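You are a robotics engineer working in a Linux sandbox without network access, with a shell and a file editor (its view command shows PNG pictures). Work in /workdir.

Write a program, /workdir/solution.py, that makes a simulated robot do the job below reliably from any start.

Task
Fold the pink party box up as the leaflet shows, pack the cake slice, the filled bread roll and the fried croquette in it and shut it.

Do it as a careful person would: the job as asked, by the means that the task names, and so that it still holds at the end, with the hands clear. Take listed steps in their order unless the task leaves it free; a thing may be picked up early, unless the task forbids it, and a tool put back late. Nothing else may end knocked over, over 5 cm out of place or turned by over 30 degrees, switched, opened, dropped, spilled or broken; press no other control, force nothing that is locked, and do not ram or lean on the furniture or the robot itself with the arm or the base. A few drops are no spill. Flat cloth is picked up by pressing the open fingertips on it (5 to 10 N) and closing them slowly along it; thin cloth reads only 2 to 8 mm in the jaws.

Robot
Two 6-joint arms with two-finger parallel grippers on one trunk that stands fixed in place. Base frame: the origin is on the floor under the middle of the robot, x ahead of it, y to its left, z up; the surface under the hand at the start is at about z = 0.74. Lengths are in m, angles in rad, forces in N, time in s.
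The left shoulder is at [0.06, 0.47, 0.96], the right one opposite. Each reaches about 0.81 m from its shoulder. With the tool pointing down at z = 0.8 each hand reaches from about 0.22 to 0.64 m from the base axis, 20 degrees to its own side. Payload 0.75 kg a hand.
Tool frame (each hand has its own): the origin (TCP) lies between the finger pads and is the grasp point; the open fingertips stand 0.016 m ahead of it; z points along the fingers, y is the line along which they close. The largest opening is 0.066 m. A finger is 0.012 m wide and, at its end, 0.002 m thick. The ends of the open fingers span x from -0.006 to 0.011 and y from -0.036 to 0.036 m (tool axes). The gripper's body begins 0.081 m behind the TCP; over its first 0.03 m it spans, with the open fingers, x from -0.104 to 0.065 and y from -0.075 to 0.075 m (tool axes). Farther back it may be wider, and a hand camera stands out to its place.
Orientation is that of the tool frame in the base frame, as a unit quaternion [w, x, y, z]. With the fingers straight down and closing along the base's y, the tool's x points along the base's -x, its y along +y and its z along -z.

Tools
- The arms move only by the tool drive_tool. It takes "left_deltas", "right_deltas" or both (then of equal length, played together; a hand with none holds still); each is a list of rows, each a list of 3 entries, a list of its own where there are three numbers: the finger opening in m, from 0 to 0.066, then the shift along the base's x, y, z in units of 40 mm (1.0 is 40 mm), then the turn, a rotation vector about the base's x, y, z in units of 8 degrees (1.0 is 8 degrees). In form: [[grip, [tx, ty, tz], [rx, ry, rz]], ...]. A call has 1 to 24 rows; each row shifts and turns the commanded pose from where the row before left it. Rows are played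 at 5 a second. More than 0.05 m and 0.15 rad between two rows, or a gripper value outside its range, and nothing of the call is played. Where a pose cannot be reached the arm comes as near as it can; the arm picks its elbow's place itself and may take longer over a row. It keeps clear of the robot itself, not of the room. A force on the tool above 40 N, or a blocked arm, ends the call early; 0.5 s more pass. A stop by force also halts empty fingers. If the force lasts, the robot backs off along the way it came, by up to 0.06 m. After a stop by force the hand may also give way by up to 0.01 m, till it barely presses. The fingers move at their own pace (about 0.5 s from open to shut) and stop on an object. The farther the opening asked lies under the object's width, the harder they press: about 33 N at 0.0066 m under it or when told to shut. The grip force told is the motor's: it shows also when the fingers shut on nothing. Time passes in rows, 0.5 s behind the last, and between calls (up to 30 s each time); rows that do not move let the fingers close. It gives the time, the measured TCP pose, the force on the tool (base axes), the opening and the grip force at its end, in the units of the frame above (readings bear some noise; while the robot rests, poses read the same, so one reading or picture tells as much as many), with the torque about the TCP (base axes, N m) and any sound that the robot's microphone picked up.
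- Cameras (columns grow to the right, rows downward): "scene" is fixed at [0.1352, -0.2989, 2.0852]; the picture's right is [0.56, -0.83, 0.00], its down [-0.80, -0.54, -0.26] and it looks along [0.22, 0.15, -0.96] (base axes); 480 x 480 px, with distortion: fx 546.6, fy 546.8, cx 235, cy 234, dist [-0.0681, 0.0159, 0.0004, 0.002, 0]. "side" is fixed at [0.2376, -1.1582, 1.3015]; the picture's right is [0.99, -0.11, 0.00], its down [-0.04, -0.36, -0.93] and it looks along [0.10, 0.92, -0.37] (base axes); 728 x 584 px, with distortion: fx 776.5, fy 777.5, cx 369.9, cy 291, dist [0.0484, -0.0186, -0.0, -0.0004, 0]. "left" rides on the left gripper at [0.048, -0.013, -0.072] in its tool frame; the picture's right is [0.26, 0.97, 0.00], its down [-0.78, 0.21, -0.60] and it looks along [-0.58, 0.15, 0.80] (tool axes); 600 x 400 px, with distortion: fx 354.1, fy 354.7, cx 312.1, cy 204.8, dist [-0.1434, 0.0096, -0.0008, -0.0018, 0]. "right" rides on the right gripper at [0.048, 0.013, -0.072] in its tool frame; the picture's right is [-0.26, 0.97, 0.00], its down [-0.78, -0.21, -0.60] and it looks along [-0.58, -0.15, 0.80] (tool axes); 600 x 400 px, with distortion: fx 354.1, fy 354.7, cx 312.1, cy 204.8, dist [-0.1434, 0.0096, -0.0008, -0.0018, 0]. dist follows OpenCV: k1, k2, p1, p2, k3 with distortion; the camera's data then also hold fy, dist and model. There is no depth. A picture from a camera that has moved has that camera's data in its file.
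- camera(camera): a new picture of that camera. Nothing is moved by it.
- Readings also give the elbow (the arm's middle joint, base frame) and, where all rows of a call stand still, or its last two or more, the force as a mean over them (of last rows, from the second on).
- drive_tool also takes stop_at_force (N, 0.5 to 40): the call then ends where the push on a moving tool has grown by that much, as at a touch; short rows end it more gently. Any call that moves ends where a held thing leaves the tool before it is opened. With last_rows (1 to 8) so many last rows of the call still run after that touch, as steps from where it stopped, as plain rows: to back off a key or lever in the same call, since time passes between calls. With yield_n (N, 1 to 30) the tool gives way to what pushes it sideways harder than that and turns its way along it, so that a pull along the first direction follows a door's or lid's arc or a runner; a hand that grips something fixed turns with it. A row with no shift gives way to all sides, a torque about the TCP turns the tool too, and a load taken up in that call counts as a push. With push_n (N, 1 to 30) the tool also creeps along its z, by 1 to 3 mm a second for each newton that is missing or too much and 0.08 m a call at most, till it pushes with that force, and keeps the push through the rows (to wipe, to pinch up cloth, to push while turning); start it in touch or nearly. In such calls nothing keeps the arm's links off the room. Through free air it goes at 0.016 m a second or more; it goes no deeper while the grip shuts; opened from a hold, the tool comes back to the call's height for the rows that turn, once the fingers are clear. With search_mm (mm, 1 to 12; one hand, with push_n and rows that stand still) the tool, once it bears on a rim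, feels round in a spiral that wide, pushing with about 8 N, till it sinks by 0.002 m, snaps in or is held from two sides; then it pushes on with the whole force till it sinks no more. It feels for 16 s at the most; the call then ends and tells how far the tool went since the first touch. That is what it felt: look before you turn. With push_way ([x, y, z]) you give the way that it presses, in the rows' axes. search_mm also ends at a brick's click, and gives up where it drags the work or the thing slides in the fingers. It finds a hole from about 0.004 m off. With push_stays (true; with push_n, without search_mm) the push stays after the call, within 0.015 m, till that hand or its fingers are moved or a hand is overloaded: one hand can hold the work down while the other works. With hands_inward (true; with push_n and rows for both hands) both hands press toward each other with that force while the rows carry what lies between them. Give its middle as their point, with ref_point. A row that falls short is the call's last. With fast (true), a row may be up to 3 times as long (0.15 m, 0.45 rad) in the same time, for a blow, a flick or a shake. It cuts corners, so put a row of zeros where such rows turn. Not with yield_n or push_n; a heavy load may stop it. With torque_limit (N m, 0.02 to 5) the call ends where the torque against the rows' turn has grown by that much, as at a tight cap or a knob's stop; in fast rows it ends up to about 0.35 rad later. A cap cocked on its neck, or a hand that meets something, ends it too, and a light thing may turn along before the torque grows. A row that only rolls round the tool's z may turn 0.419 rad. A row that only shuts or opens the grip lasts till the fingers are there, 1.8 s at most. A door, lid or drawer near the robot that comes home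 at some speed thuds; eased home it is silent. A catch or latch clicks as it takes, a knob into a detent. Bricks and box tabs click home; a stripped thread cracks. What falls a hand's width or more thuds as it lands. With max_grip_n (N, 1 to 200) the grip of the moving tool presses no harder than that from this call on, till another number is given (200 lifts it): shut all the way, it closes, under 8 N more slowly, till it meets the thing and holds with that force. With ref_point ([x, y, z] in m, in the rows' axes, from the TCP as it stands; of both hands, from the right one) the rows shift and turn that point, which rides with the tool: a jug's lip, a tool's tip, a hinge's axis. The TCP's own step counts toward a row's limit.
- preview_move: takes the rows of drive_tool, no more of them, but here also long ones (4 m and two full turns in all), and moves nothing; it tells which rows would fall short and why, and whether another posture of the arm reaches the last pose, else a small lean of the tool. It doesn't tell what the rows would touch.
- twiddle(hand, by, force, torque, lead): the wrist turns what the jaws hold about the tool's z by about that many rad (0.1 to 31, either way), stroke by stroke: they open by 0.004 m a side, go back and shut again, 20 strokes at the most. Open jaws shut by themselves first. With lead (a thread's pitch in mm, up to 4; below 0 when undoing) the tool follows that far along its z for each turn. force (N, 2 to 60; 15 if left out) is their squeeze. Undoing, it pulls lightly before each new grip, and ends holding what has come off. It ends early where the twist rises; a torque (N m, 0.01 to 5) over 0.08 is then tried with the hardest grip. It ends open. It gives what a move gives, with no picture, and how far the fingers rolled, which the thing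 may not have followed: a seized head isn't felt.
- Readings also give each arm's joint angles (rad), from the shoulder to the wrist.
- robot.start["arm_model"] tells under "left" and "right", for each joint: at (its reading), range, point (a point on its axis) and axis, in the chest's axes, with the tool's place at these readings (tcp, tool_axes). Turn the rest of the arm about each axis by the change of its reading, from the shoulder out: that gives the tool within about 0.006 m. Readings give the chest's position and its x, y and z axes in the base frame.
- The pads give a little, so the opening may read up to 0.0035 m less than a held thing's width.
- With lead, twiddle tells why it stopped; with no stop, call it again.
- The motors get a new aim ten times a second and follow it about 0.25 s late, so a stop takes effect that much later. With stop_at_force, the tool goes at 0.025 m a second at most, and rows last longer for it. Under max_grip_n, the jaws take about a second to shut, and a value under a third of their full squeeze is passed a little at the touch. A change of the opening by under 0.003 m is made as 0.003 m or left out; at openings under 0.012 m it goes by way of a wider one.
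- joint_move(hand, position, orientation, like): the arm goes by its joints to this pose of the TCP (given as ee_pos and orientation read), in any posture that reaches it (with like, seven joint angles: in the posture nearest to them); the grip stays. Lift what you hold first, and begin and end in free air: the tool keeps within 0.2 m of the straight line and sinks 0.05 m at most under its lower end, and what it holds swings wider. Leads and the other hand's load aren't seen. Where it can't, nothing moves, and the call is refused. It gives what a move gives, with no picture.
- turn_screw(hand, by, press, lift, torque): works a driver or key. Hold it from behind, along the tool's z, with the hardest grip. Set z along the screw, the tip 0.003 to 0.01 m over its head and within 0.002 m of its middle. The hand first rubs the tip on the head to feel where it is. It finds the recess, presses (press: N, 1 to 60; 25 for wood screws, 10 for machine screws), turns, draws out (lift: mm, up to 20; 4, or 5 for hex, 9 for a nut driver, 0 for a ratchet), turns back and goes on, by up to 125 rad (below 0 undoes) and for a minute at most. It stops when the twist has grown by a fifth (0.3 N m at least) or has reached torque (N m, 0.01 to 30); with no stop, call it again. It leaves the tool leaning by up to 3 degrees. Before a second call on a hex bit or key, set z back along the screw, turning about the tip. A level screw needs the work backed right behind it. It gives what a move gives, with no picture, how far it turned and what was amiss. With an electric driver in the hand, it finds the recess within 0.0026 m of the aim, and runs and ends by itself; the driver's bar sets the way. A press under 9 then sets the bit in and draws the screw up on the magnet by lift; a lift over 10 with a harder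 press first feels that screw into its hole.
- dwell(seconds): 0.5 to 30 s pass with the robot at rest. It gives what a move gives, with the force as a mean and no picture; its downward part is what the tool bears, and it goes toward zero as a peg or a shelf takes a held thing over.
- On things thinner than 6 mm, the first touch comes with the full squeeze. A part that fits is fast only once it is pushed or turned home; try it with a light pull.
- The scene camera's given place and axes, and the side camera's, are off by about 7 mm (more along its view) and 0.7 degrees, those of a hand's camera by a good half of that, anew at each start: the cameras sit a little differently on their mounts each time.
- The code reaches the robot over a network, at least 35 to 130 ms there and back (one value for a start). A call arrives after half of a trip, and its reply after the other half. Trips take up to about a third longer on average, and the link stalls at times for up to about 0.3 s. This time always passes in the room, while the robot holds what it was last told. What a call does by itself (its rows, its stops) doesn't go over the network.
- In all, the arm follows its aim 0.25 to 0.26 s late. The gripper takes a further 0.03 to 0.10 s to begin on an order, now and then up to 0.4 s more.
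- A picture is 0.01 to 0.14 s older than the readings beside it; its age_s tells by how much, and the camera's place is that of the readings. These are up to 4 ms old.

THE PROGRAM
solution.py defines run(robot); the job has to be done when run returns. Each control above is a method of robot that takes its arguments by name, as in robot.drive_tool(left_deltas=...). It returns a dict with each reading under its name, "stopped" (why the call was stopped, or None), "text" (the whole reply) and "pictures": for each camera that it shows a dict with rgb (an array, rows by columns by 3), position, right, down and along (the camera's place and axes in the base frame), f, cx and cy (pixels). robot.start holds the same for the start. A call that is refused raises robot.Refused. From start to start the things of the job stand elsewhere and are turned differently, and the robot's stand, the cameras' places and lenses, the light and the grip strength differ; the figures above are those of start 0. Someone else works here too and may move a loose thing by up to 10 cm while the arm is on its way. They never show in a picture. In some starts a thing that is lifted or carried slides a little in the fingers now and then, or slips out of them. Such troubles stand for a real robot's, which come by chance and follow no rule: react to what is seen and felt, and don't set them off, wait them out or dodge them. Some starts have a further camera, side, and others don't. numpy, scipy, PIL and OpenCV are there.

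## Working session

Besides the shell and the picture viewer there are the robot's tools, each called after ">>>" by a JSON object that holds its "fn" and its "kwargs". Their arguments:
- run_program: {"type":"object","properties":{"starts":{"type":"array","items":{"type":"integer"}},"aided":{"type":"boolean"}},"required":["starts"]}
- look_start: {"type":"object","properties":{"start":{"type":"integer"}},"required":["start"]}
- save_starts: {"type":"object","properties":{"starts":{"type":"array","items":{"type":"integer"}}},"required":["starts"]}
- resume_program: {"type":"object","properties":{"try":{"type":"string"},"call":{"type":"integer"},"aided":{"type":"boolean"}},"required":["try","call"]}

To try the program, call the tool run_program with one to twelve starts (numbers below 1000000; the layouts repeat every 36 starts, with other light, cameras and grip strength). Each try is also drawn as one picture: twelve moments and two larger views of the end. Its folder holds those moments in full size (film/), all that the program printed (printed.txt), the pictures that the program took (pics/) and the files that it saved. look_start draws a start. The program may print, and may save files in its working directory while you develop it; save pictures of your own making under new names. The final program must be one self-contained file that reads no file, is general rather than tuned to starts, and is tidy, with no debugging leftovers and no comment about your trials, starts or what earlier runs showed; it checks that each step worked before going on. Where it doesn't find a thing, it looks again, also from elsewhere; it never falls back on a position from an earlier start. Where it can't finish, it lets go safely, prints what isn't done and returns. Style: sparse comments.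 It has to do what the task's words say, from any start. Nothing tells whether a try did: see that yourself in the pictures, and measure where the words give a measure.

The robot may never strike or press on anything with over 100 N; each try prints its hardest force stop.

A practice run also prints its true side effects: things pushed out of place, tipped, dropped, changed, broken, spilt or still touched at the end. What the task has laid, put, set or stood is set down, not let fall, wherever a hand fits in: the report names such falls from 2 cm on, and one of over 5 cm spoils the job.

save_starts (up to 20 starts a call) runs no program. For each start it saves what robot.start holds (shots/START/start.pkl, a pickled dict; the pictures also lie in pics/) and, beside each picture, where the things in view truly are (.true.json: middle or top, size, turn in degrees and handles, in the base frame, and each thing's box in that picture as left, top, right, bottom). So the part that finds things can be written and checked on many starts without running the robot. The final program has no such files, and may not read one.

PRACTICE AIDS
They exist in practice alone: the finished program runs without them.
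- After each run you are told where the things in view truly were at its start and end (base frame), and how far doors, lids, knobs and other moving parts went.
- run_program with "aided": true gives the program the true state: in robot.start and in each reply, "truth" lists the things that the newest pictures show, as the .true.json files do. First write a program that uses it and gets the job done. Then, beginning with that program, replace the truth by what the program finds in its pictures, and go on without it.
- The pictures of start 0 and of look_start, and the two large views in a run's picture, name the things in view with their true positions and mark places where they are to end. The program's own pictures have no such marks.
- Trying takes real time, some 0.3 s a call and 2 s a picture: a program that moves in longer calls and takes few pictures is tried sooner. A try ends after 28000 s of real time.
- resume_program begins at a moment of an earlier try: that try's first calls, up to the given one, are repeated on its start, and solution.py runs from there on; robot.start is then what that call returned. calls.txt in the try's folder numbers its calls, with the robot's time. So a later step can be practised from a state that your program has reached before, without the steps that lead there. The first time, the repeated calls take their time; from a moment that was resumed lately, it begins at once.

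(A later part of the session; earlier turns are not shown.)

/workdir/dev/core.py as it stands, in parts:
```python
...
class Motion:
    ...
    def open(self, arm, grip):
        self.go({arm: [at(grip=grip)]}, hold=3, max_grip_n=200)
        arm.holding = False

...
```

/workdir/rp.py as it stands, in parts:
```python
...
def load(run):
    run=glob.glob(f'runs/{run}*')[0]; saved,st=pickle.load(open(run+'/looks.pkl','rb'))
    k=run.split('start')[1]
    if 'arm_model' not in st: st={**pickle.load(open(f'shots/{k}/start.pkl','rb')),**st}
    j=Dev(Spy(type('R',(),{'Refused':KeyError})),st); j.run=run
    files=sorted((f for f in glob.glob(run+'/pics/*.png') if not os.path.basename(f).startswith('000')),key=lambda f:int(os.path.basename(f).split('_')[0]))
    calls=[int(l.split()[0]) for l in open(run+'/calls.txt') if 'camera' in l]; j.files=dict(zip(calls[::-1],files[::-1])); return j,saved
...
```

View /workdir/runs/071_start0/film.png

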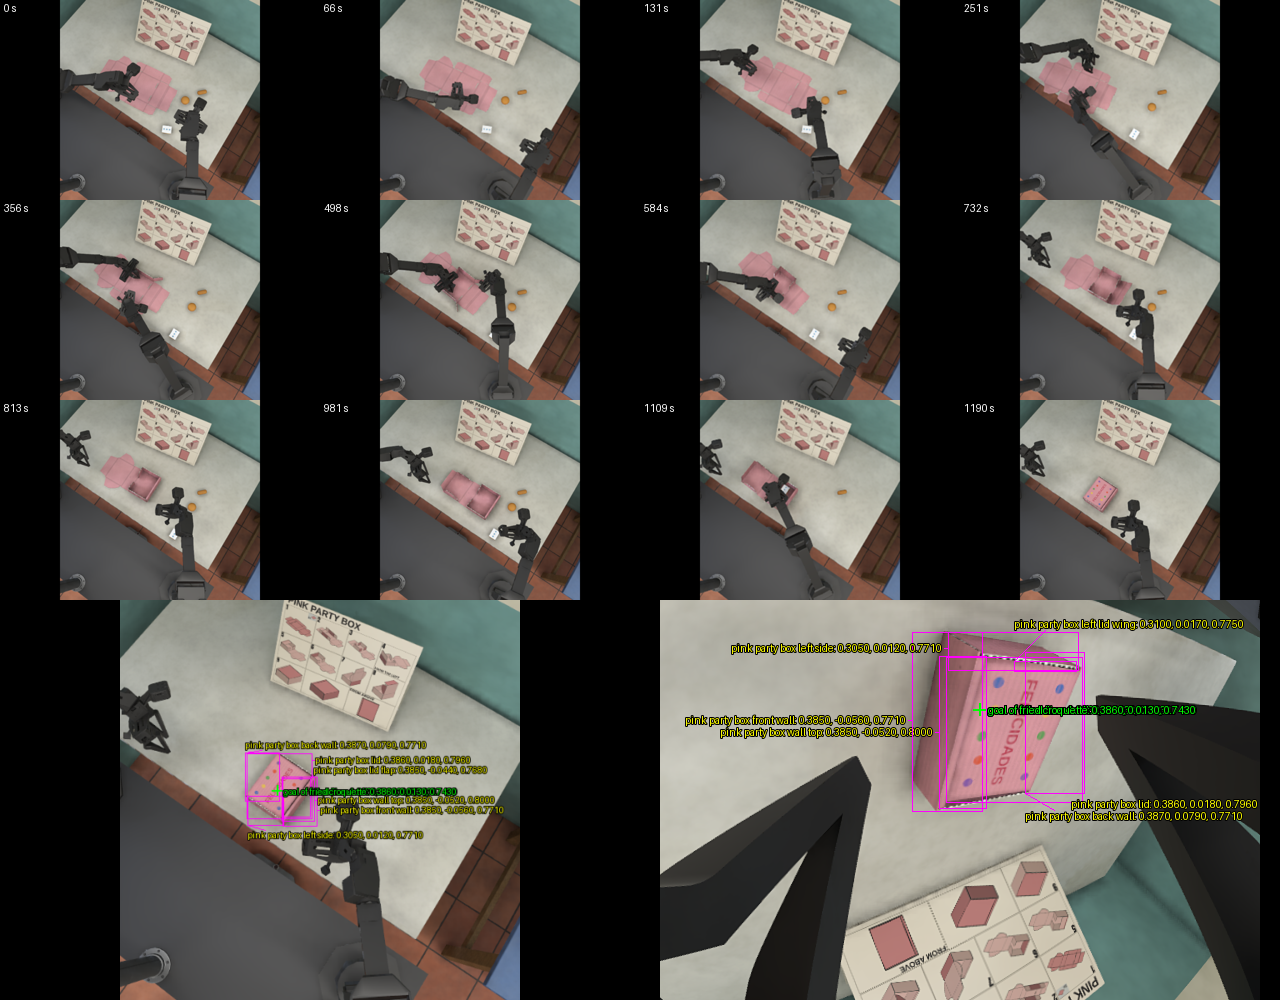

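```bash
cd /workdir; for s in 13; do echo "##### $s"; sed -n '/=== step 14/,$p' runs/071_start$s/log.txt | grep -v '^table' | head -90 | cut -c1-200; done; echo; echo '#### 0'; sed -n '/=== step 16/,$p' runs/071_start0/log.txt | cut -c1-200
```

```text
##### 13
=== step 14 pack the cake slice from call 413 cpu 137
plan [387.   9.   0.] m=15 l:22(j7) c=0 z=[ 0.  -0.6] b=[1. 0.] 0 r:15(things) c=0 z=[-0.   0.6] b=[1. 0.] 0
grasp cake [ 500. -283.] err [10.4  1.1] -1 t0
carry [429.   7.] m=5 r:5(things) c=4 z=[ 0.2 -0. ] b=[-1.  0.] 0
  #417 carry r:e=[-1  0 -1] F=[1 0 3] g=62 |
  #418 carry r:e=[ 1 -1 -2] F=[-6 -2  2] g=62 |
  #419 shut r:e=[ 2 -1 -3] F=[-4 -1  3] g=37 |
  #420 carry r:e=[-3  1 -2] F=[ -8 -11   0] g=37 |
#421 confirm 198/10 at 388,9,0 err [10.6 -0.5  0. ] wt~92(80) |
  #422 carry r:e=[-3  1 -2] F=[-1 -3  1] g=37 |
  #423 open r:e=[-1  0 -2] F=[ 0 -1  2] g=49 |
  #424 carry r:e=[ 7 -5  0] F=[ -9 -11   0] g=66 |
carried cake [424.   8.] err [9.5 1.4] -1 t0 in box axes [36.9 -1.1]
=== step 15 pack the bread roll from call 425 cpu 138
plan [388.   9.   0.] m=15 l:22(things) c=0 z=[ 0.  -0.6] b=[1. 0.] 0 r:15(things) c=0 z=[-0.   0.6] b=[1. 0.] 0
grasp brea [ 286. -262.] err [13.8  0.2] -39 t0
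carry [345.   9.] m=9 r:9(things) c=2 z=[0. 0.] b=[ 0.5 -0.9] 0
  #430 carry r:e=[-1  0 -1] F=[0 1 3] g=66 |
  #431 carry r:e=[-1 -1 -1] F=[0 2 2] g=66 |
  #432 shut r:e=[-2 -3 -3] F=[-4 -1  4] g=42 |
  #433 carry r:e=[-1  0 -2] F=[ -5 -10   0] g=42 |
#434 confirm 243/2 at 387,10,-0 err [10.1  0.1 -0.1] wt~92(80) |
  #435 carry r:e=[ 0  0 -1] F=[1 1 2] g=42 |
  #436 open r:e=[-1  1 -2] F=[2 2 2] g=58 |
  #437 carry r:e=[-1 -2 -2] F=[ 6 12 -2] g=66 |
carried brea [345.  12.] err [15.8  1.9] 79 t0 in box axes [-42.3   1.6]
=== step 16 pack the croquette from call 438 cpu 145
plan [387.  10.  -0.] m=15 l:22(things) c=0 z=[-0.  -0.6] b=[ 1. -0.] 0 r:15(things) c=0 z=[0.  0.6] b=[ 1. -0.] 0
grasp croq [ 359. -308.] err [13.3  2.4] 0 t0
carry [387.  55.] m=6 r:6(things) c=6 z=[-0.  -0.4] b=[0.1 0.9] 0
  #442 carry r:e=[-2 -1 -2] F=[0 2 3] g=44 |
  #443 carry r:e=[ 0  0 -3] F=[1 2 2] g=44 |
  #444 shut r:e=[ 0 -3 -5] F=[-2 -2  3] g=23 |
  #446 carry r:e=[ 2  3 -2] F=[ -6 -12   1] g=23 |
#447 confirm 231/1 at 387,11,-0 err [ 9.7  0.8 -0.1] wt~92(80) |
  #448 carry r:e=[ 9  3 10] F=[ 0 -7 11] g=23 | box=376,10,0
  #449 open r:e=[7 2 2] F=[-1 -4  7] g=31 | box=369,12,2
  #450 carry r:e=[ 4 -1 -8] F=[ -4 -11   0] g=66 | box=365,11,3
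carried croq [387.  59.] err [12.5  2.1] -0 t0 in box axes [-0.3 48.3]
plan [387.  11.  -0.] m=15 l:21(things) c=0 z=[-0.  -0.6] b=[ 1. -0.] 0 r:15(things) c=0 z=[0.  0.6] b=[ 1. -0.] 0
grasp croq [386.  59.] err [12.3  2.3] -0 t0
carry [387.  56.] m=4 r:4(things) c=6 z=[0.4 0. ] b=[-0.9 -0. ] 0
  #454 carry r:e=[  2  -4 -12] F=[ 0 -1  3] g=44 |
  #455 carry r:e=[ 3 -3 -3] F=[ -4 -10   7] g=44 | box=366,13,3
  #456 shut r:e=[ 5 -2 -3] F=[-1 -3  5] g=26 | lbe=92 rbe=98 box=366,12,3
  #457 carry r:e=[  1  -5 -13] F=[ 6 14 -3] g=22 | lbe=89
#458 confirm 235/2 at 377,12,3 err [10.8  0.3 -0.2] wt~92(80) |
  #459 carry r:e=[8 0 9] F=[ 0 -6 13] g=22 |
  #460 open r:e=[ 8 -1  6] F=[3 0 9] g=30 | box=364,13,3
  #461 carry r:e=[  4  -7 -15] F=[-4 -8 -1] g=66 | box=353,12,5
carried croq [368.  57.] err [12.9  1.7] -0 t0 in box axes [-6.8 44.8]
=== step 17 shut the lid from call 462 cpu 147
plan [377.  12.   3.] m=15 l:19(j7) c=0 z=[ 0.  -0.6] b=[1. 0.] 0 r:15(things) c=0 z=[-0.   0.6] b=[1. 0.] 0
#465 confirm 129/0 at 366,12,6 err [13.4  0.2  0.5] wt~92(80) |
  #466 approach r:e=[-2 -5 -5] F=[2 0 2] g=0 |
  #467 press r:e=[-3 -2  0] F=[-2 -4 11] g=0 | box=353,13,6
  #468 press r:e=[0 0 0] F=[ 1 -1 16] g=0 |
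#469 confirm 57/0 at 366,13,6 err [13.3 -0.5 -0.3] wt~92(80) |
  #471 shut_lid l:e=[9 2 6] F=[-4  5  3] g=66 | bw=90 lid=43 box=353,12,5
  #472 shut_lid r:e=[-1 -4 -5] F=[ 4  4 -3] g=0 |
  #473 shut_lid l:e=[10  0  7] F=[-3  4  5] g=66 r:e=[-5  1 -3] F=[-5 -5  0] g=0 | lid=51
  #474 shut_lid r:e=[-4 -1 -2] F=[-4 -6  3] g=0 | bw=88 lid=56 lf=102
  #475 shut_lid r:e=[-6 -1 -3] F=[ 1 -1  2] g=0 l:e=[9 0 6] F=[-3  4  5] g=66 | lid=61 lf=105
  #476 shut_lid r:e=[-2 -3 -4] F=[0 0 3] g=0 l:e=[ 9 -1  7] F=[-1  1  4] g=66 | lid=68 box=353,11,5
  #477 shut_lid r:e=[-1 -4 -5] F=[ 4  5 -4] g=0 | lf=100
  #478 shut_lid l:e=[10 -2 13] F=[-5  3 15] g=66 | lid=74 box=354,11,5
  #479 shut_lid r:e=[  4 -10  -3] F=[-2 -9 14] g=0 | iw=98 lid=91 lf=89 rlw=140 rbe=90 box=358,19,5
  #480 shut_lid l:e=[9 4 7] F=[ 0  0 -4] g=66 r:e=[ 0 -5 -3] F=[ 0 -1 -5] g=0 | lid=80 lf=95 rlw=116 box=357,17,4
#485 inspect 722/7 759/4 588/141 502/260 175/333 at 369,16,4 err [11.5 -1.  -0.1] wt~91(81) bw~82(87) lid~82(80) |
  leaves lf=96(95)?0.69/0.58
plan [369.  16.   4.] m=15 l:17(j7) c=0 z=[ 0.  -0.6] b=[1.  0.1] 0 r:15(things) c=0 z=[-0.   0.6] b=[1.  0.1] 0
#487 confirm 105/0 at 369,17,4 err [12.1 -0.  -0.3] wt~91(81) |
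  #488 approach r:e=[-2 -2 -3] F=[2 1 3] g=0 |
  #489 press r:e=[-3 -1  0] F=[-4 -5 12] g=0 | box=357,18,4
  #490 press r:e=[0 0 0] F=[ 2 -2 17] g=0 | rlw=113
#491 confirm 80/0 at 369,17,4 err [12.  -1.5 -0.4] wt~91(81) |
  #493 shut_lid l:e=[6 2 6] F=[-3  5  3] g=66 |
  #494 shut_lid r:e=[ 1 -2 -3] F=[ 4  5 -4] g=0 | bw=82 lid=58 lf=70 rlw=103
  #495 shut_lid l:e=[ 6 -5 13] F=[-5  5 10] g=65 r:e=[-1 -1 -2] F=[-4 -4  1] g=0 | bw=90 rlw=101
  #496 shut_lid r:e=[-1 -1 -1] F=[-4 -7  3] g=0 | lid=66 lf=96 box=358,18,4
  #497 shut_lid r:e=[-2 -2 -2] F=[ 2 -1  4] g=0 l:e=[ 9 -6 21] F=[-9 12 22] g=65 | lid=69 lf=107 box=359,15,3
  #498 shut_lid r:e=[ 0 -4 -1] F=[ 0 -1  3] g=0 l:e=[11 -8 32] F=[-10  13  32] g=65 | lid=73 lbe=94 rbe=95 box=361,13,3
  #499 shut_lid r:e=[ 2 -1 -3] F=[ 6  4 -3] g=0 | lf=101 box=362,12,3
#500 !! stopped in row 2 (left hand): the force on the tool passed its limit at 40 N (the readings are from after the stop); the commanded pose is now the measured one
trying again: stopped in row 2 (left hand): the force on the tool passed its limit at 40 N (the readings are from after the stop); the commanded pose is now the measured one
  #501 let_go l:e=[13  6 20] F=[ 6 -5 -2] g=66 | bw=73 lid=54 lf=70 rbe=89 box=366,6,2
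#506 inspect 435/170 481/116 646/8 574/116 166/356 at 377,4,3 err [10.9 -1.9  0.7] wt~91(81) bw~48(52) lid~56(53) | bw=52
  leaves lf=66(70)
while looking again: not found: croquette
goal None m=-7

#### 0
=== step 16 pack the croquette from call 483 cpu 202
plan [385.  10.  -1.] m=12 l:22(things) c=0 z=[-0.  -0.6] b=[ 1. -0.] 0 r:12(things) c=0 z=[0.  0.6] b=[ 1. -0.] 0
grasp croq [ 610. -285.] err [0.7 0.6] 0 t0
carry [385.  55.] m=9 r:9(things) c=6 z=[ 0.3 -0.3] b=[-0.7  0.6] 0
  #487 carry r:e=[-2 -3 -3] F=[1 1 3] g=44 |
  #488 carry r:e=[-1 -2 -2] F=[-10  -5   3] g=44 |
  #489 shut r:e=[ 2 -2 -3] F=[-1  0  2] g=22 |
  #491 carry r:e=[-4  2 -3] F=[ -6 -13   1] g=22 |
#492 confirm 251/1 at 384,10,-1 err [-0.6 -1.1  0.1] wt~95(86) |
  #493 carry r:e=[8 3 9] F=[5 4 8] g=22 | lbe=92
  #494 open r:e=[0 2 0] F=[0 0 2] g=30 |
  #495 carry r:e=[ 6 -3 -3] F=[ -6 -13   0] g=65 | lbe=94
carried croq [393.  56.] err [1.  0.3] -0 t0 in box axes [ 7.8 46.5]
=== step 17 shut the lid from call 496 cpu 203
plan [384.  10.  -1.] m=12 l:22(things) c=0 z=[-0.  -0.6] b=[ 1. -0.] 0 r:12(things) c=0 z=[0.  0.6] b=[ 1. -0.] 0
#499 confirm 123/0 at 384,10,-1 err [-1.1 -0.7  0.4] wt~95(86) |
  #500 approach r:e=[ 0 -1 -3] F=[ 0 -1  3] g=0 |
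  #501 press r:e=[-1  0  1] F=[-3 -4 10] g=0 |
  #502 press r:e=[0 0 0] F=[-2 -3 14] g=0 |
#503 confirm 47/1 at 384,10,-1 err [-1.3 -0.9  0.3] wt~95(86) |
  #505 shut_lid l:e=[8 1 6] F=[-5  6  4] g=66 | bw=90 lid=45 box=385,10,-1
  #506 shut_lid r:e=[ 3 -3 -3] F=[ 6  4 -3] g=0 |
  #507 shut_lid l:e=[7 0 7] F=[-5  5  4] g=66 r:e=[-3 -2 -3] F=[-5 -5  0] g=0 | lid=52
  #508 shut_lid r:e=[-1  0 -1] F=[-4 -7  2] g=0 | lid=56 lf=103 box=386,11,-1
  #509 shut_lid r:e=[-1  0 -1] F=[1 0 4] g=0 l:e=[7 0 5] F=[-5  8  6] g=66 | lid=62 lf=106
  #510 shut_lid r:e=[ 2 -1 -2] F=[0 0 3] g=0 l:e=[8 0 6] F=[-1  1  5] g=66 | lid=72 lf=102
  #511 shut_lid r:e=[ 3 -2 -3] F=[ 6  6 -3] g=0 | lf=99
  #512 shut_lid l:e=[8 1 4] F=[-2  1  4] g=66 | bw=88 lid=89 lf=90 lbe=91 rbe=90
  #513 shut_lid r:e=[-4 -3 -6] F=[0 0 6] g=0 | lid=95 lf=85
  #514 shut_lid l:e=[9 2 7] F=[ 0  0 -5] g=66 r:e=[-2  1 -2] F=[ 0  0 -4] g=0 |
#518 inspect 841/2 855/3 688/105 352/278 188/347 at 386,10,-1 err [-0.3 -1.3  0.1] wt~95(86) bw~86(88) lid~89(95) |
  leaves lf=45(85)?0.75/0.7
DONE at call 518
```

```bash
cd /workdir; for s in 34; do echo "##### $s"; sed -n '/=== step 14/,$p' runs/071_start$s/log.txt | head -50 | cut -c1-200; done; echo '#### 20';  sed -n '/=== step 14/,$p' runs/071_start20/log.txt | head -60 | cut -c1-200
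```

```text
##### 34
=== step 14 pack the cake slice from call 638 cpu 196
plan [377.  14.  -1.] m=13 l:13(things) c=0 z=[-0.  -0.6] b=[ 1. -0.] 0 r:14(things) c=0 z=[0.  0.6] b=[ 1. -0.] 0
grasp cake [ 377. -280.] err [-5.8  3.4] -0 t0
carry [419.  11.] m=6 r:6(things) c=4 z=[-0.2 -0.1] b=[0.9 0.3] 0
  #641 carry r:e=[ 0  1 -2] F=[0 1 3] g=63 |
  #642 carry r:e=[-1  0 -3] F=[2 1 2] g=63 |
  #643 shut r:e=[-2  1 -4] F=[1 1 2] g=36 |
  #645 carry r:e=[-7  5 -2] F=[-3 -5  1] g=36 |
#646 confirm 164/17 at 377,15,-0 err [-7.   2.7  0.6] wt~94(76) iw~91(104) |
  #647 carry r:e=[-8  4 -1] F=[2 1 2] g=36 |
  #648 open r:e=[-7  4 -1] F=[2 2 1] g=49 |
  #649 carry r:e=[-1 -1  0] F=[ -7 -12   0] g=66 |
carried cake [408.  16.] err [-6.8  3. ] 0 t0 in box axes [31.2  1.6]
=== step 15 pack the bread roll from call 650 cpu 198
plan [377.  15.  -0.] m=12 l:12(things) c=0 z=[-0.  -0.6] b=[ 1. -0.] 0 r:14(things) c=0 z=[0.  0.6] b=[ 1. -0.] 0
grasp brea [ 479. -280.] err [-3.1  5. ] -55 t0
carry [334.  15.] m=7 r:7(things) c=2 z=[0. 0.] b=[0.9 0.5] 0
  #654 carry r:e=[ 0  1 -1] F=[-6 -3  2] g=66 |
  #655 carry r:e=[-1  1 -3] F=[-1  0  2] g=66 |
  #656 shut r:e=[-2  0 -5] F=[-3 -3  3] g=44 |
  #658 carry r:e=[-7  1 -3] F=[ -6 -10   0] g=43 |
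#659 confirm 199/12 at 377,15,-1 err [-7.2  3.1  0.5] wt~94(76) iw~91(104) |
  #660 carry r:e=[-6  3 -1] F=[1 0 2] g=43 |
  #661 open r:e=[-7  1 -4] F=[-2 -6  3] g=57 |
  #662 carry r:e=[ 0 -1 -1] F=[ -7 -10   0] g=65 |
carried brea [324.  20.] err [-7.2  4. ] -19 t0 in box axes [-53.    4.5]
plan [377.  15.  -1.] m=12 l:12(things) c=0 z=[-0.  -0.6] b=[ 1. -0.] 0 r:14(things) c=0 z=[0.  0.6] b=[ 1. -0.] 0
grasp brea [328.  17.] err [-3.   0.7] -19 t0
carry [334.  15.] m=7 r:7(things) c=2 z=[0. 0.] b=[-0. -1.] 0
  #668 carry r:e=[-3 -1 -1] F=[0 1 2] g=65 |
  #669 carry r:e=[-2 -2 -3] F=[ 0 -1  2] g=65 |
  #670 shut r:e=[-2 -1 -4] F=[-4 -4  4] g=56 | box=386,12,-1
  #671 carry r:e=[-2 -1 -4] F=[ -6 -10   0] g=0 | box=393,13,0
#672 confirm 194/12 at 385,17,-0 err [-7.9  3.6 -0.3] wt~94(76) iw~90(104) |
  #673 carry r:e=[0 2 9] F=[-4 -3 15] g=0 | box=394,13,0
  #674 open r:e=[0 5 8] F=[-2 -2 10] g=65 | box=393,13,0
trying again: the bread roll has slipped
  #675 let_go r:e=[-1 -1 -3] F=[-1 -1 -4] g=66 |
#679 inspect 828/13 at 386,15,-0 err [-7.   1.8 -0.3] wt~95(76) iw~90(104) |
while looking again: not found: bread roll
plan [386.  15.  -0.] m=13 l:13(things) c=0 z=[-0.  -0.6] b=[ 1. -0.] 0 r:14(things) c=0 z=[0.  0.6] b=[ 1. -0.] 0
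grasp brea [337.  -6.] err [-1.   4.3] -19 t0
carry [343.  10.] m=4 r:4(things) c=0 z=[0. 0.] b=[-0. -1.] 0
  #703 carry r:e=[-1 -1 -3] F=[ 6 11 -4] g=66 |
  #704 carry r:e=[-1 -2 -1] F=[0 0 2] g=66 |
  #705 shut r:e=[-4 -2 -4] F=[-4 -2  4] g=49 | box=397,13,0
  #706 carry r:e=[-3 -1 -1] F=[ -6 -10   0] g=44 | bw=43 box=346,63,75 t27
#707 confirm 0/164 at 386,15,-0 err [ 40.  -48.2 -75.3] wt~95(76) iw~90(104) bw~27(43) |
#708 confirm 0/254 at 386,15,-0 err [ 40.  -48.2 -75.3] wt~95(76) iw~90(104) bw~27(43) |
  #709 carry r:e=[-1  0  0] F=[1 0 2] g=43 | bw=27 box=404,14,-1 t1
#### 20
=== step 14 pack the cake slice from call 440 cpu 174
plan [387.   8.  -1.] m=15 l:24(j7) c=0 z=[-0.  -0.6] b=[ 1. -0.] 0 r:15(things) c=0 z=[0.  0.6] b=[ 1. -0.] 0
grasp cake [ 300. -278.] err [-3.9  2.1] 0 t0
carry [429.  -0.] m=4 r:4(things) c=2 z=[-0.2  0. ] b=[ 1. -0.] 0
  #443 carry r:e=[ 0 -1 -2] F=[0 1 2] g=62 |
  #444 carry r:e=[ 0  0 -3] F=[2 0 3] g=62 |
  #445 shut r:e=[-3 -1 -5] F=[1 0 3] g=35 |
  #447 carry r:e=[-4  2 -1] F=[ -8 -11   0] g=35 |
#448 confirm 239/7 at 387,9,-1 err [-5.5  1.7  0.6] wt~96(80) iw~90(99) |
  #449 carry r:e=[ 5 -2  2] F=[0 0 4] g=35 |
  #450 open r:e=[ 4 -3 -2] F=[-4 -4  2] g=49 | box=397,6,-1
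  #451 carry r:e=[ 3 -3  0] F=[ -7 -10   0] g=66 |
carried cake [435.  -6.] err [-2.9 -0.5] -0 t0 in box axes [ 48. -13.]
plan [387.   9.  -1.] m=15 l:24(j7) c=0 z=[-0.  -0.6] b=[ 1. -0.] 0 r:15(things) c=0 z=[0.  0.6] b=[ 1. -0.] 0
grasp cake [431.  -2.] err [-7.1  2.7] 0 t0
carry [429.   1.] m=-1 r:-1(things) c=2 z=[0.1 0.2] b=[0.4 0.9] 0
  #456 carry r:e=[ 0  0 -2] F=[ -7 -10   2] g=62 |
  #457 carry r:e=[-1  3  0] F=[-8 -9  3] g=62 | box=408,3,3
  #458 shut r:e=[-1  4 -1] F=[-3 -3  2] g=36 | box=408,2,3
  #459 carry r:e=[-1  1 -2] F=[ -9 -11  -1] g=36 |
#460 confirm 232/5 at 400,6,2 err [-8.   3.5 -0.9] wt~96(80) iw~90(99) |
  #461 carry r:e=[ 5 -5 -2] F=[2 1 2] g=36 |
  #462 open r:e=[ 6 -5 -3] F=[2 2 1] g=49 |
  #463 carry r:e=[-2  2 -3] F=[ 9 12 -2] g=66 |
carried cake [448.  -2.] err [-4.8  2.4] 1 t0 in box axes [47.8 -8.9]
plan [400.   6.   2.] m=15 l:22(j7) c=0 z=[ 0.  -0.6] b=[1. 0.] 0 r:15(things) c=0 z=[-0.   0.6] b=[1. 0.] 0
grasp cake [446.  -4.] err [-7.3  0.3] -0 t0
carry [442.   0.] m=-1 r:-1(things) c=2 z=[ 0.2 -0. ] b=[-1.   0.1] 0
  #468 carry r:e=[ 0 -1 -4] F=[1 1 2] g=63 |
  #469 carry r:e=[ 2 -2 -3] F=[-6 -8  3] g=63 | box=410,-5,2
  #470 shut r:e=[ 5 -2 -4] F=[1 1 2] g=37 | box=410,-6,2
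  #471 carry r:e=[ 1 -3 -7] F=[10 13 -2] g=36 |
#472 confirm 247/7 at 403,-2,2 err [-7.4  3.9  0.1] wt~96(80) iw~90(99) |
  #473 carry r:e=[ 3 -4 -3] F=[-2 -2  2] g=36 |
  #474 open r:e=[ 3 -5 -5] F=[-4 -6  1] g=50 |
  #475 carry r:e=[ 4 -4  0] F=[-6 -9  1] g=66 |
carried cake [446. -11.] err [-7.1  0. ] 0 t0 in box axes [ 42.9 -10.5]
=== step 15 pack the bread roll from call 476 cpu 177
plan [403.  -2.   2.] m=15 l:22(j7) c=0 z=[ 0.  -0.6] b=[1. 0.] 0 r:15(things) c=0 z=[-0.   0.6] b=[1. 0.] 0
grasp brea [ 399. -280.] err [-4.3  2.7] 30 t0
carry [360.  -4.] m=8 r:8(things) c=2 z=[0. 0.] b=[0.5 0.9] 0
  #480 carry r:e=[ 0  0 -3] F=[-6 -4  2] g=66 |
  #481 carry r:e=[-1  1 -4] F=[0 0 2] g=66 |
  #482 shut r:e=[-1  0 -5] F=[2 0 3] g=41 |
  #483 carry r:e=[-2  1 -4] F=[-6 -9  0] g=41 |
#484 confirm 281/1 at 402,-3,2 err [-7.7  2.6  0. ] wt~96(80) iw~89(99) |
  #485 carry r:e=[-1  2 -3] F=[1 0 2] g=41 |
  #486 open r:e=[-2  2 -4] F=[1 2 1] g=58 |
  #487 carry r:e=[ 5 -3 -2] F=[ -6 -10   0] g=66 |
carried brea [358.  -3.] err [-5.8  0.9] 88 t0 in box axes [-44.1   1.8]
=== step 16 pack the croquette from call 488 cpu 186
plan [402.  -3.   2.] m=15 l:22(j7) c=0 z=[ 0.  -0.6] b=[1. 0.] 0 r:15(things) c=0 z=[-0.   0.6] b=[1. 0.] 0
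grasp croq [ 501. -283.] err [-3.9  1.2] 1 t0
carry [401.  42.] m=9 r:9(things) c=6 z=[ 0.4 -0. ] b=[-0.9  0. ] 0
  #491 carry r:e=[ 1 -2 -3] F=[-4 -2  3] g=44 |
  #492 carry r:e=[ 2 -2 -3] F=[-5 -3  4] g=44 |
  #493 shut r:e=[ 7 -3 -2] F=[0 0 2] g=22 |
  #494 carry r:e=[-2  2 -3] F=[ -5 -12   1] g=22 |
#495 confirm 260/0 at 402,-3,2 err [-7.5  2.9  0. ] wt~96(80) iw~89(99) |
  #496 carry r:e=[-2  6 -1] F=[0 2 3] g=20 | lbe=91 rbe=93 box=410,-5,2
```

```bash
cd /workdir; cat > an2.py <<'E'
import pickle,numpy as np,sys,glob
np.set_printoptions(precision=1,suppress=True,linewidth=200)
for f in sorted(glob.glob(f'runs/{sys.argv[1]}_start*/moves.pkl')):
    M=pickle.load(open(f,'rb'))
    for arm in('left','right'):
        m=[x for x in M if x['arm']==arm and not x['push'].any() and x['by'] in('move','approach','carry','engage','inspect','pull','square_side','pack','set_aside','shut_lid','calibrate') and x['free']]
        e=np.array([x['q']-x['aim'] for x in m])*1e3; s=np.array([x['slack'] for x in m]); F=np.array([x['F'] for x in m])*1e3
        k=[np.linalg.lstsq(np.c_[s[:,j],np.ones(len(m))],e[:,j],rcond=None)[0] for j in range(6)]
        k=np.array(k); r=e-s*k[:,0]-k[:,1]
        print(f[5:16],arm[0],len(m),'F',F.mean(0),'over',k[:,0],'mean',k[:,1],'rms',e.std(0),'->',r.std(0),'bias',m[-1]['bias']*1e3)
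E
python3 an2.py 071; head -c 1500 ident.py
```

```text
071_start0/ l 19 F [ 8.3 13.2  8.3  2.5  2.   5. ] over [ 3.   1.5  2.9  0.3 -4.   2.5] mean [-7.1  1.5 -6.5  2.8  4.  -3.8] rms [5.4 5.5 8.6 4.4 6.2 6.7] -> [4.9 5.5 8.4 4.4 6.2 6.3] bias [  6.8   7.7   1.6  -3.2 -14.4   9.6]
071_start0/ r 28 F [ 8.3 13.2  8.3  2.5  2.   5. ] over [ 1.9 -2.5  1.5 -0.5  1.1 -3.8] mean [-2.1  1.3 -0.9  4.7  3.1 -6.6] rms [4.4 5.3 8.3 6.8 5.7 7.8] -> [4.  5.2 8.2 6.8 5.6 7. ] bias [ 2.4 -6.3 -9.9 -1.7  8.   7.8]
071_start13 l 18 F [ 8.2 13.   8.3  2.5  2.   5. ] over [ 4.   2.2 -1.5  0.7 -5.1  0.7] mean [-9.   2.2 -6.6 -0.2  5.1 -0.9] rms [6.1 5.5 9.3 7.6 5.7 8.1] -> [5.  5.5 9.3 7.6 5.7 8.1] bias [ 13.6  12.1  -6.7  -1.8 -16.9   7.8]
071_start13 r 26 F [ 8.4 13.4  8.3  2.5  2.   5. ] over [ 2.1 -5.   6.5 -2.   1.1  0.2] mean [-2.1  8.2 -6.1  0.2  3.4 -0.7] rms [ 3.9  8.3 12.1  7.7  6.7  8.9] -> [ 3.4  7.9 10.7  7.5  6.6  8.9] bias [ -1.9   1.4 -12.7  -1.1   8.4 -13.3]
071_start20 l 19 F [ 8.2 13.   8.3  2.5  2.   5. ] over [ 2.7  0.1  1.7  1.  -2.  -1.1] mean [-4.3  0.1 -4.1  0.5  2.  -1.9] rms [4.1 3.  4.2 3.6 4.5 5.4] -> [3.2 3.  4.  3.6 4.5 5.3] bias [  7.4   1.5  14.1  -4.1 -13.4  -2. ]
071_start20 r 42 F [ 8.6 13.7  8.3  2.5  2.   5. ] over [ 5.4 -2.5  1.   3.1 -0.2  2.7] mean [-3.1  6.2 -4.5  0.8  1.9 -0.3] rms [5.8 5.6 7.8 5.5 5.7 6.6] -> [3.2 5.4 7.7 4.8 5.7 6.1] bias [ 8.4 -3.   7.7  2.4 -4.5 -3.1]
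071_start3/ l 58 F [ 8.1 12.8  8.3  2.5  2.   5. ] over [ 1.6  0.5  3.7 -2.5 -4.2 -0.8] mean [-3.8  0.5 -9.   1.2  4.2 -2.4] rms [5.3 5.1 8.8 7.6 7.3 8.4] -> [5.1 5.1 8.5 7.2 7.3 8.4] bias [ 10.5  11.7 -17.3  -4.5  -2.7   7.5]
071_start3/ r 71 F [ 8.5 13.5  8.3  2.5  2.   5. ] over [ 4.3 -5.7 -0.4  0.3 -5.8  0.2] mean [ 1.3  8.2 -2.4  2.7 -4.1  0.5] rms [ 5.5  6.1 10.2  6.7  8.1  8.8] -> [ 4.   5.7 10.2  6.7  7.5  8.8] bias [  0.3 -20.1  19.   -3.2  -1.8   8.5]
071_start34 l 24 F [ 7.9 12.2  8.3  2.5  2.   5. ] over [ 0.1  0.7  0.7  5.2 -5.2  5.6] mean [-3.6  0.7 -9.1  1.2  5.2 -2.9] rms [ 3.   3.5  6.9 11.8  5.5 13.8] -> [ 3.   3.5  6.9 10.7  5.5 12.7] bias [  3.9  20.    1.3   3.1 -26.5  -4.9]
071_start34 r 44 F [ 8.5 13.5  8.3  2.5  2.   5. ] over [ 5.1 -2.5 -2.8  2.7 -1.4  0.1] mean [ 2.3  0.4  5.   1.9 -4.3  0.8] rms [6.9 4.9 7.1 5.9 4.9 7.5] -> [5.2 4.7 6.7 5.4 4.8 7.5] bias [-11.2 -16.5   9.    1.5  -5.3  -6.4]
071_start7/ l 17 F [ 8.2 13.   8.3  2.5  2.   5. ] over [ 3.4 -0.4 -6.  -0.9 -2.9  1. ] mean [-5.  -0.4  2.5  2.4  2.9 -1. ] rms [6.3 3.7 8.1 3.4 3.7 5.7] -> [5.4 3.7 7.1 3.4 3.7 5.6] bias [-2.1  2.9  2.  -1.5 -9.  -2.1]
071_start7/ r 33 F [ 8.4 13.4  8.3  2.5  2.   5. ] over [ 5.5 -4.3 -4.4  1.5 -4.3  0.3] mean [-2.2  4.3 -0.4  1.9 -1.5 -0.9] rms [ 5.5  5.8 11.2  4.6  7.2  7.9] -> [ 2.6  5.5 10.4  4.4  6.3  7.9] bias [ -0.1 -14.2  12.5  -5.6  -2.3   2.5]
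import pickle,glob
exec(open('dev/core.py').read())
np.set_printoptions(precision=2,suppress=True,linewidth=160)
L=pickle.load(open(sorted(glob.glob('runs/*'))[-1]+'/state.pkl','rb'))
st=pickle.load(open('shots/0/start.pkl','rb'))
A=[];T=[];S=[]
for n,s in L.items():
    for h in('left','right'):
        a=Arm(st,h); d=s[h]
        if 'moment' not in d: continue
        qc=a.kin.inverse(*d['command'],d['q']); p,R,J=a.kin.forward(d['q']); J[:3]/=1000
        M=d['moment']+np.cross(-FINGER*R[:,2]/1000,d['force'])
        A.append(qc-d['q']); T.append(-J.T@np.r_[d['force'],M]); S.append(J[2])
A,T,S=map(np.array,(A,T,S))
for j in range(6):
    X_=np.c_[T[:,j],np.arange(len(T))%2,1-np.arange(len(T))%2]; c,*_=np.linalg.lstsq(X_,A[:,j],rcond=None)
    print(j,'kp',1/c[0],"off",c[1:]*1000,'res mrad',np.std(X_@c-A[:,j])*1000,'free torque',T[-8:,j])
```

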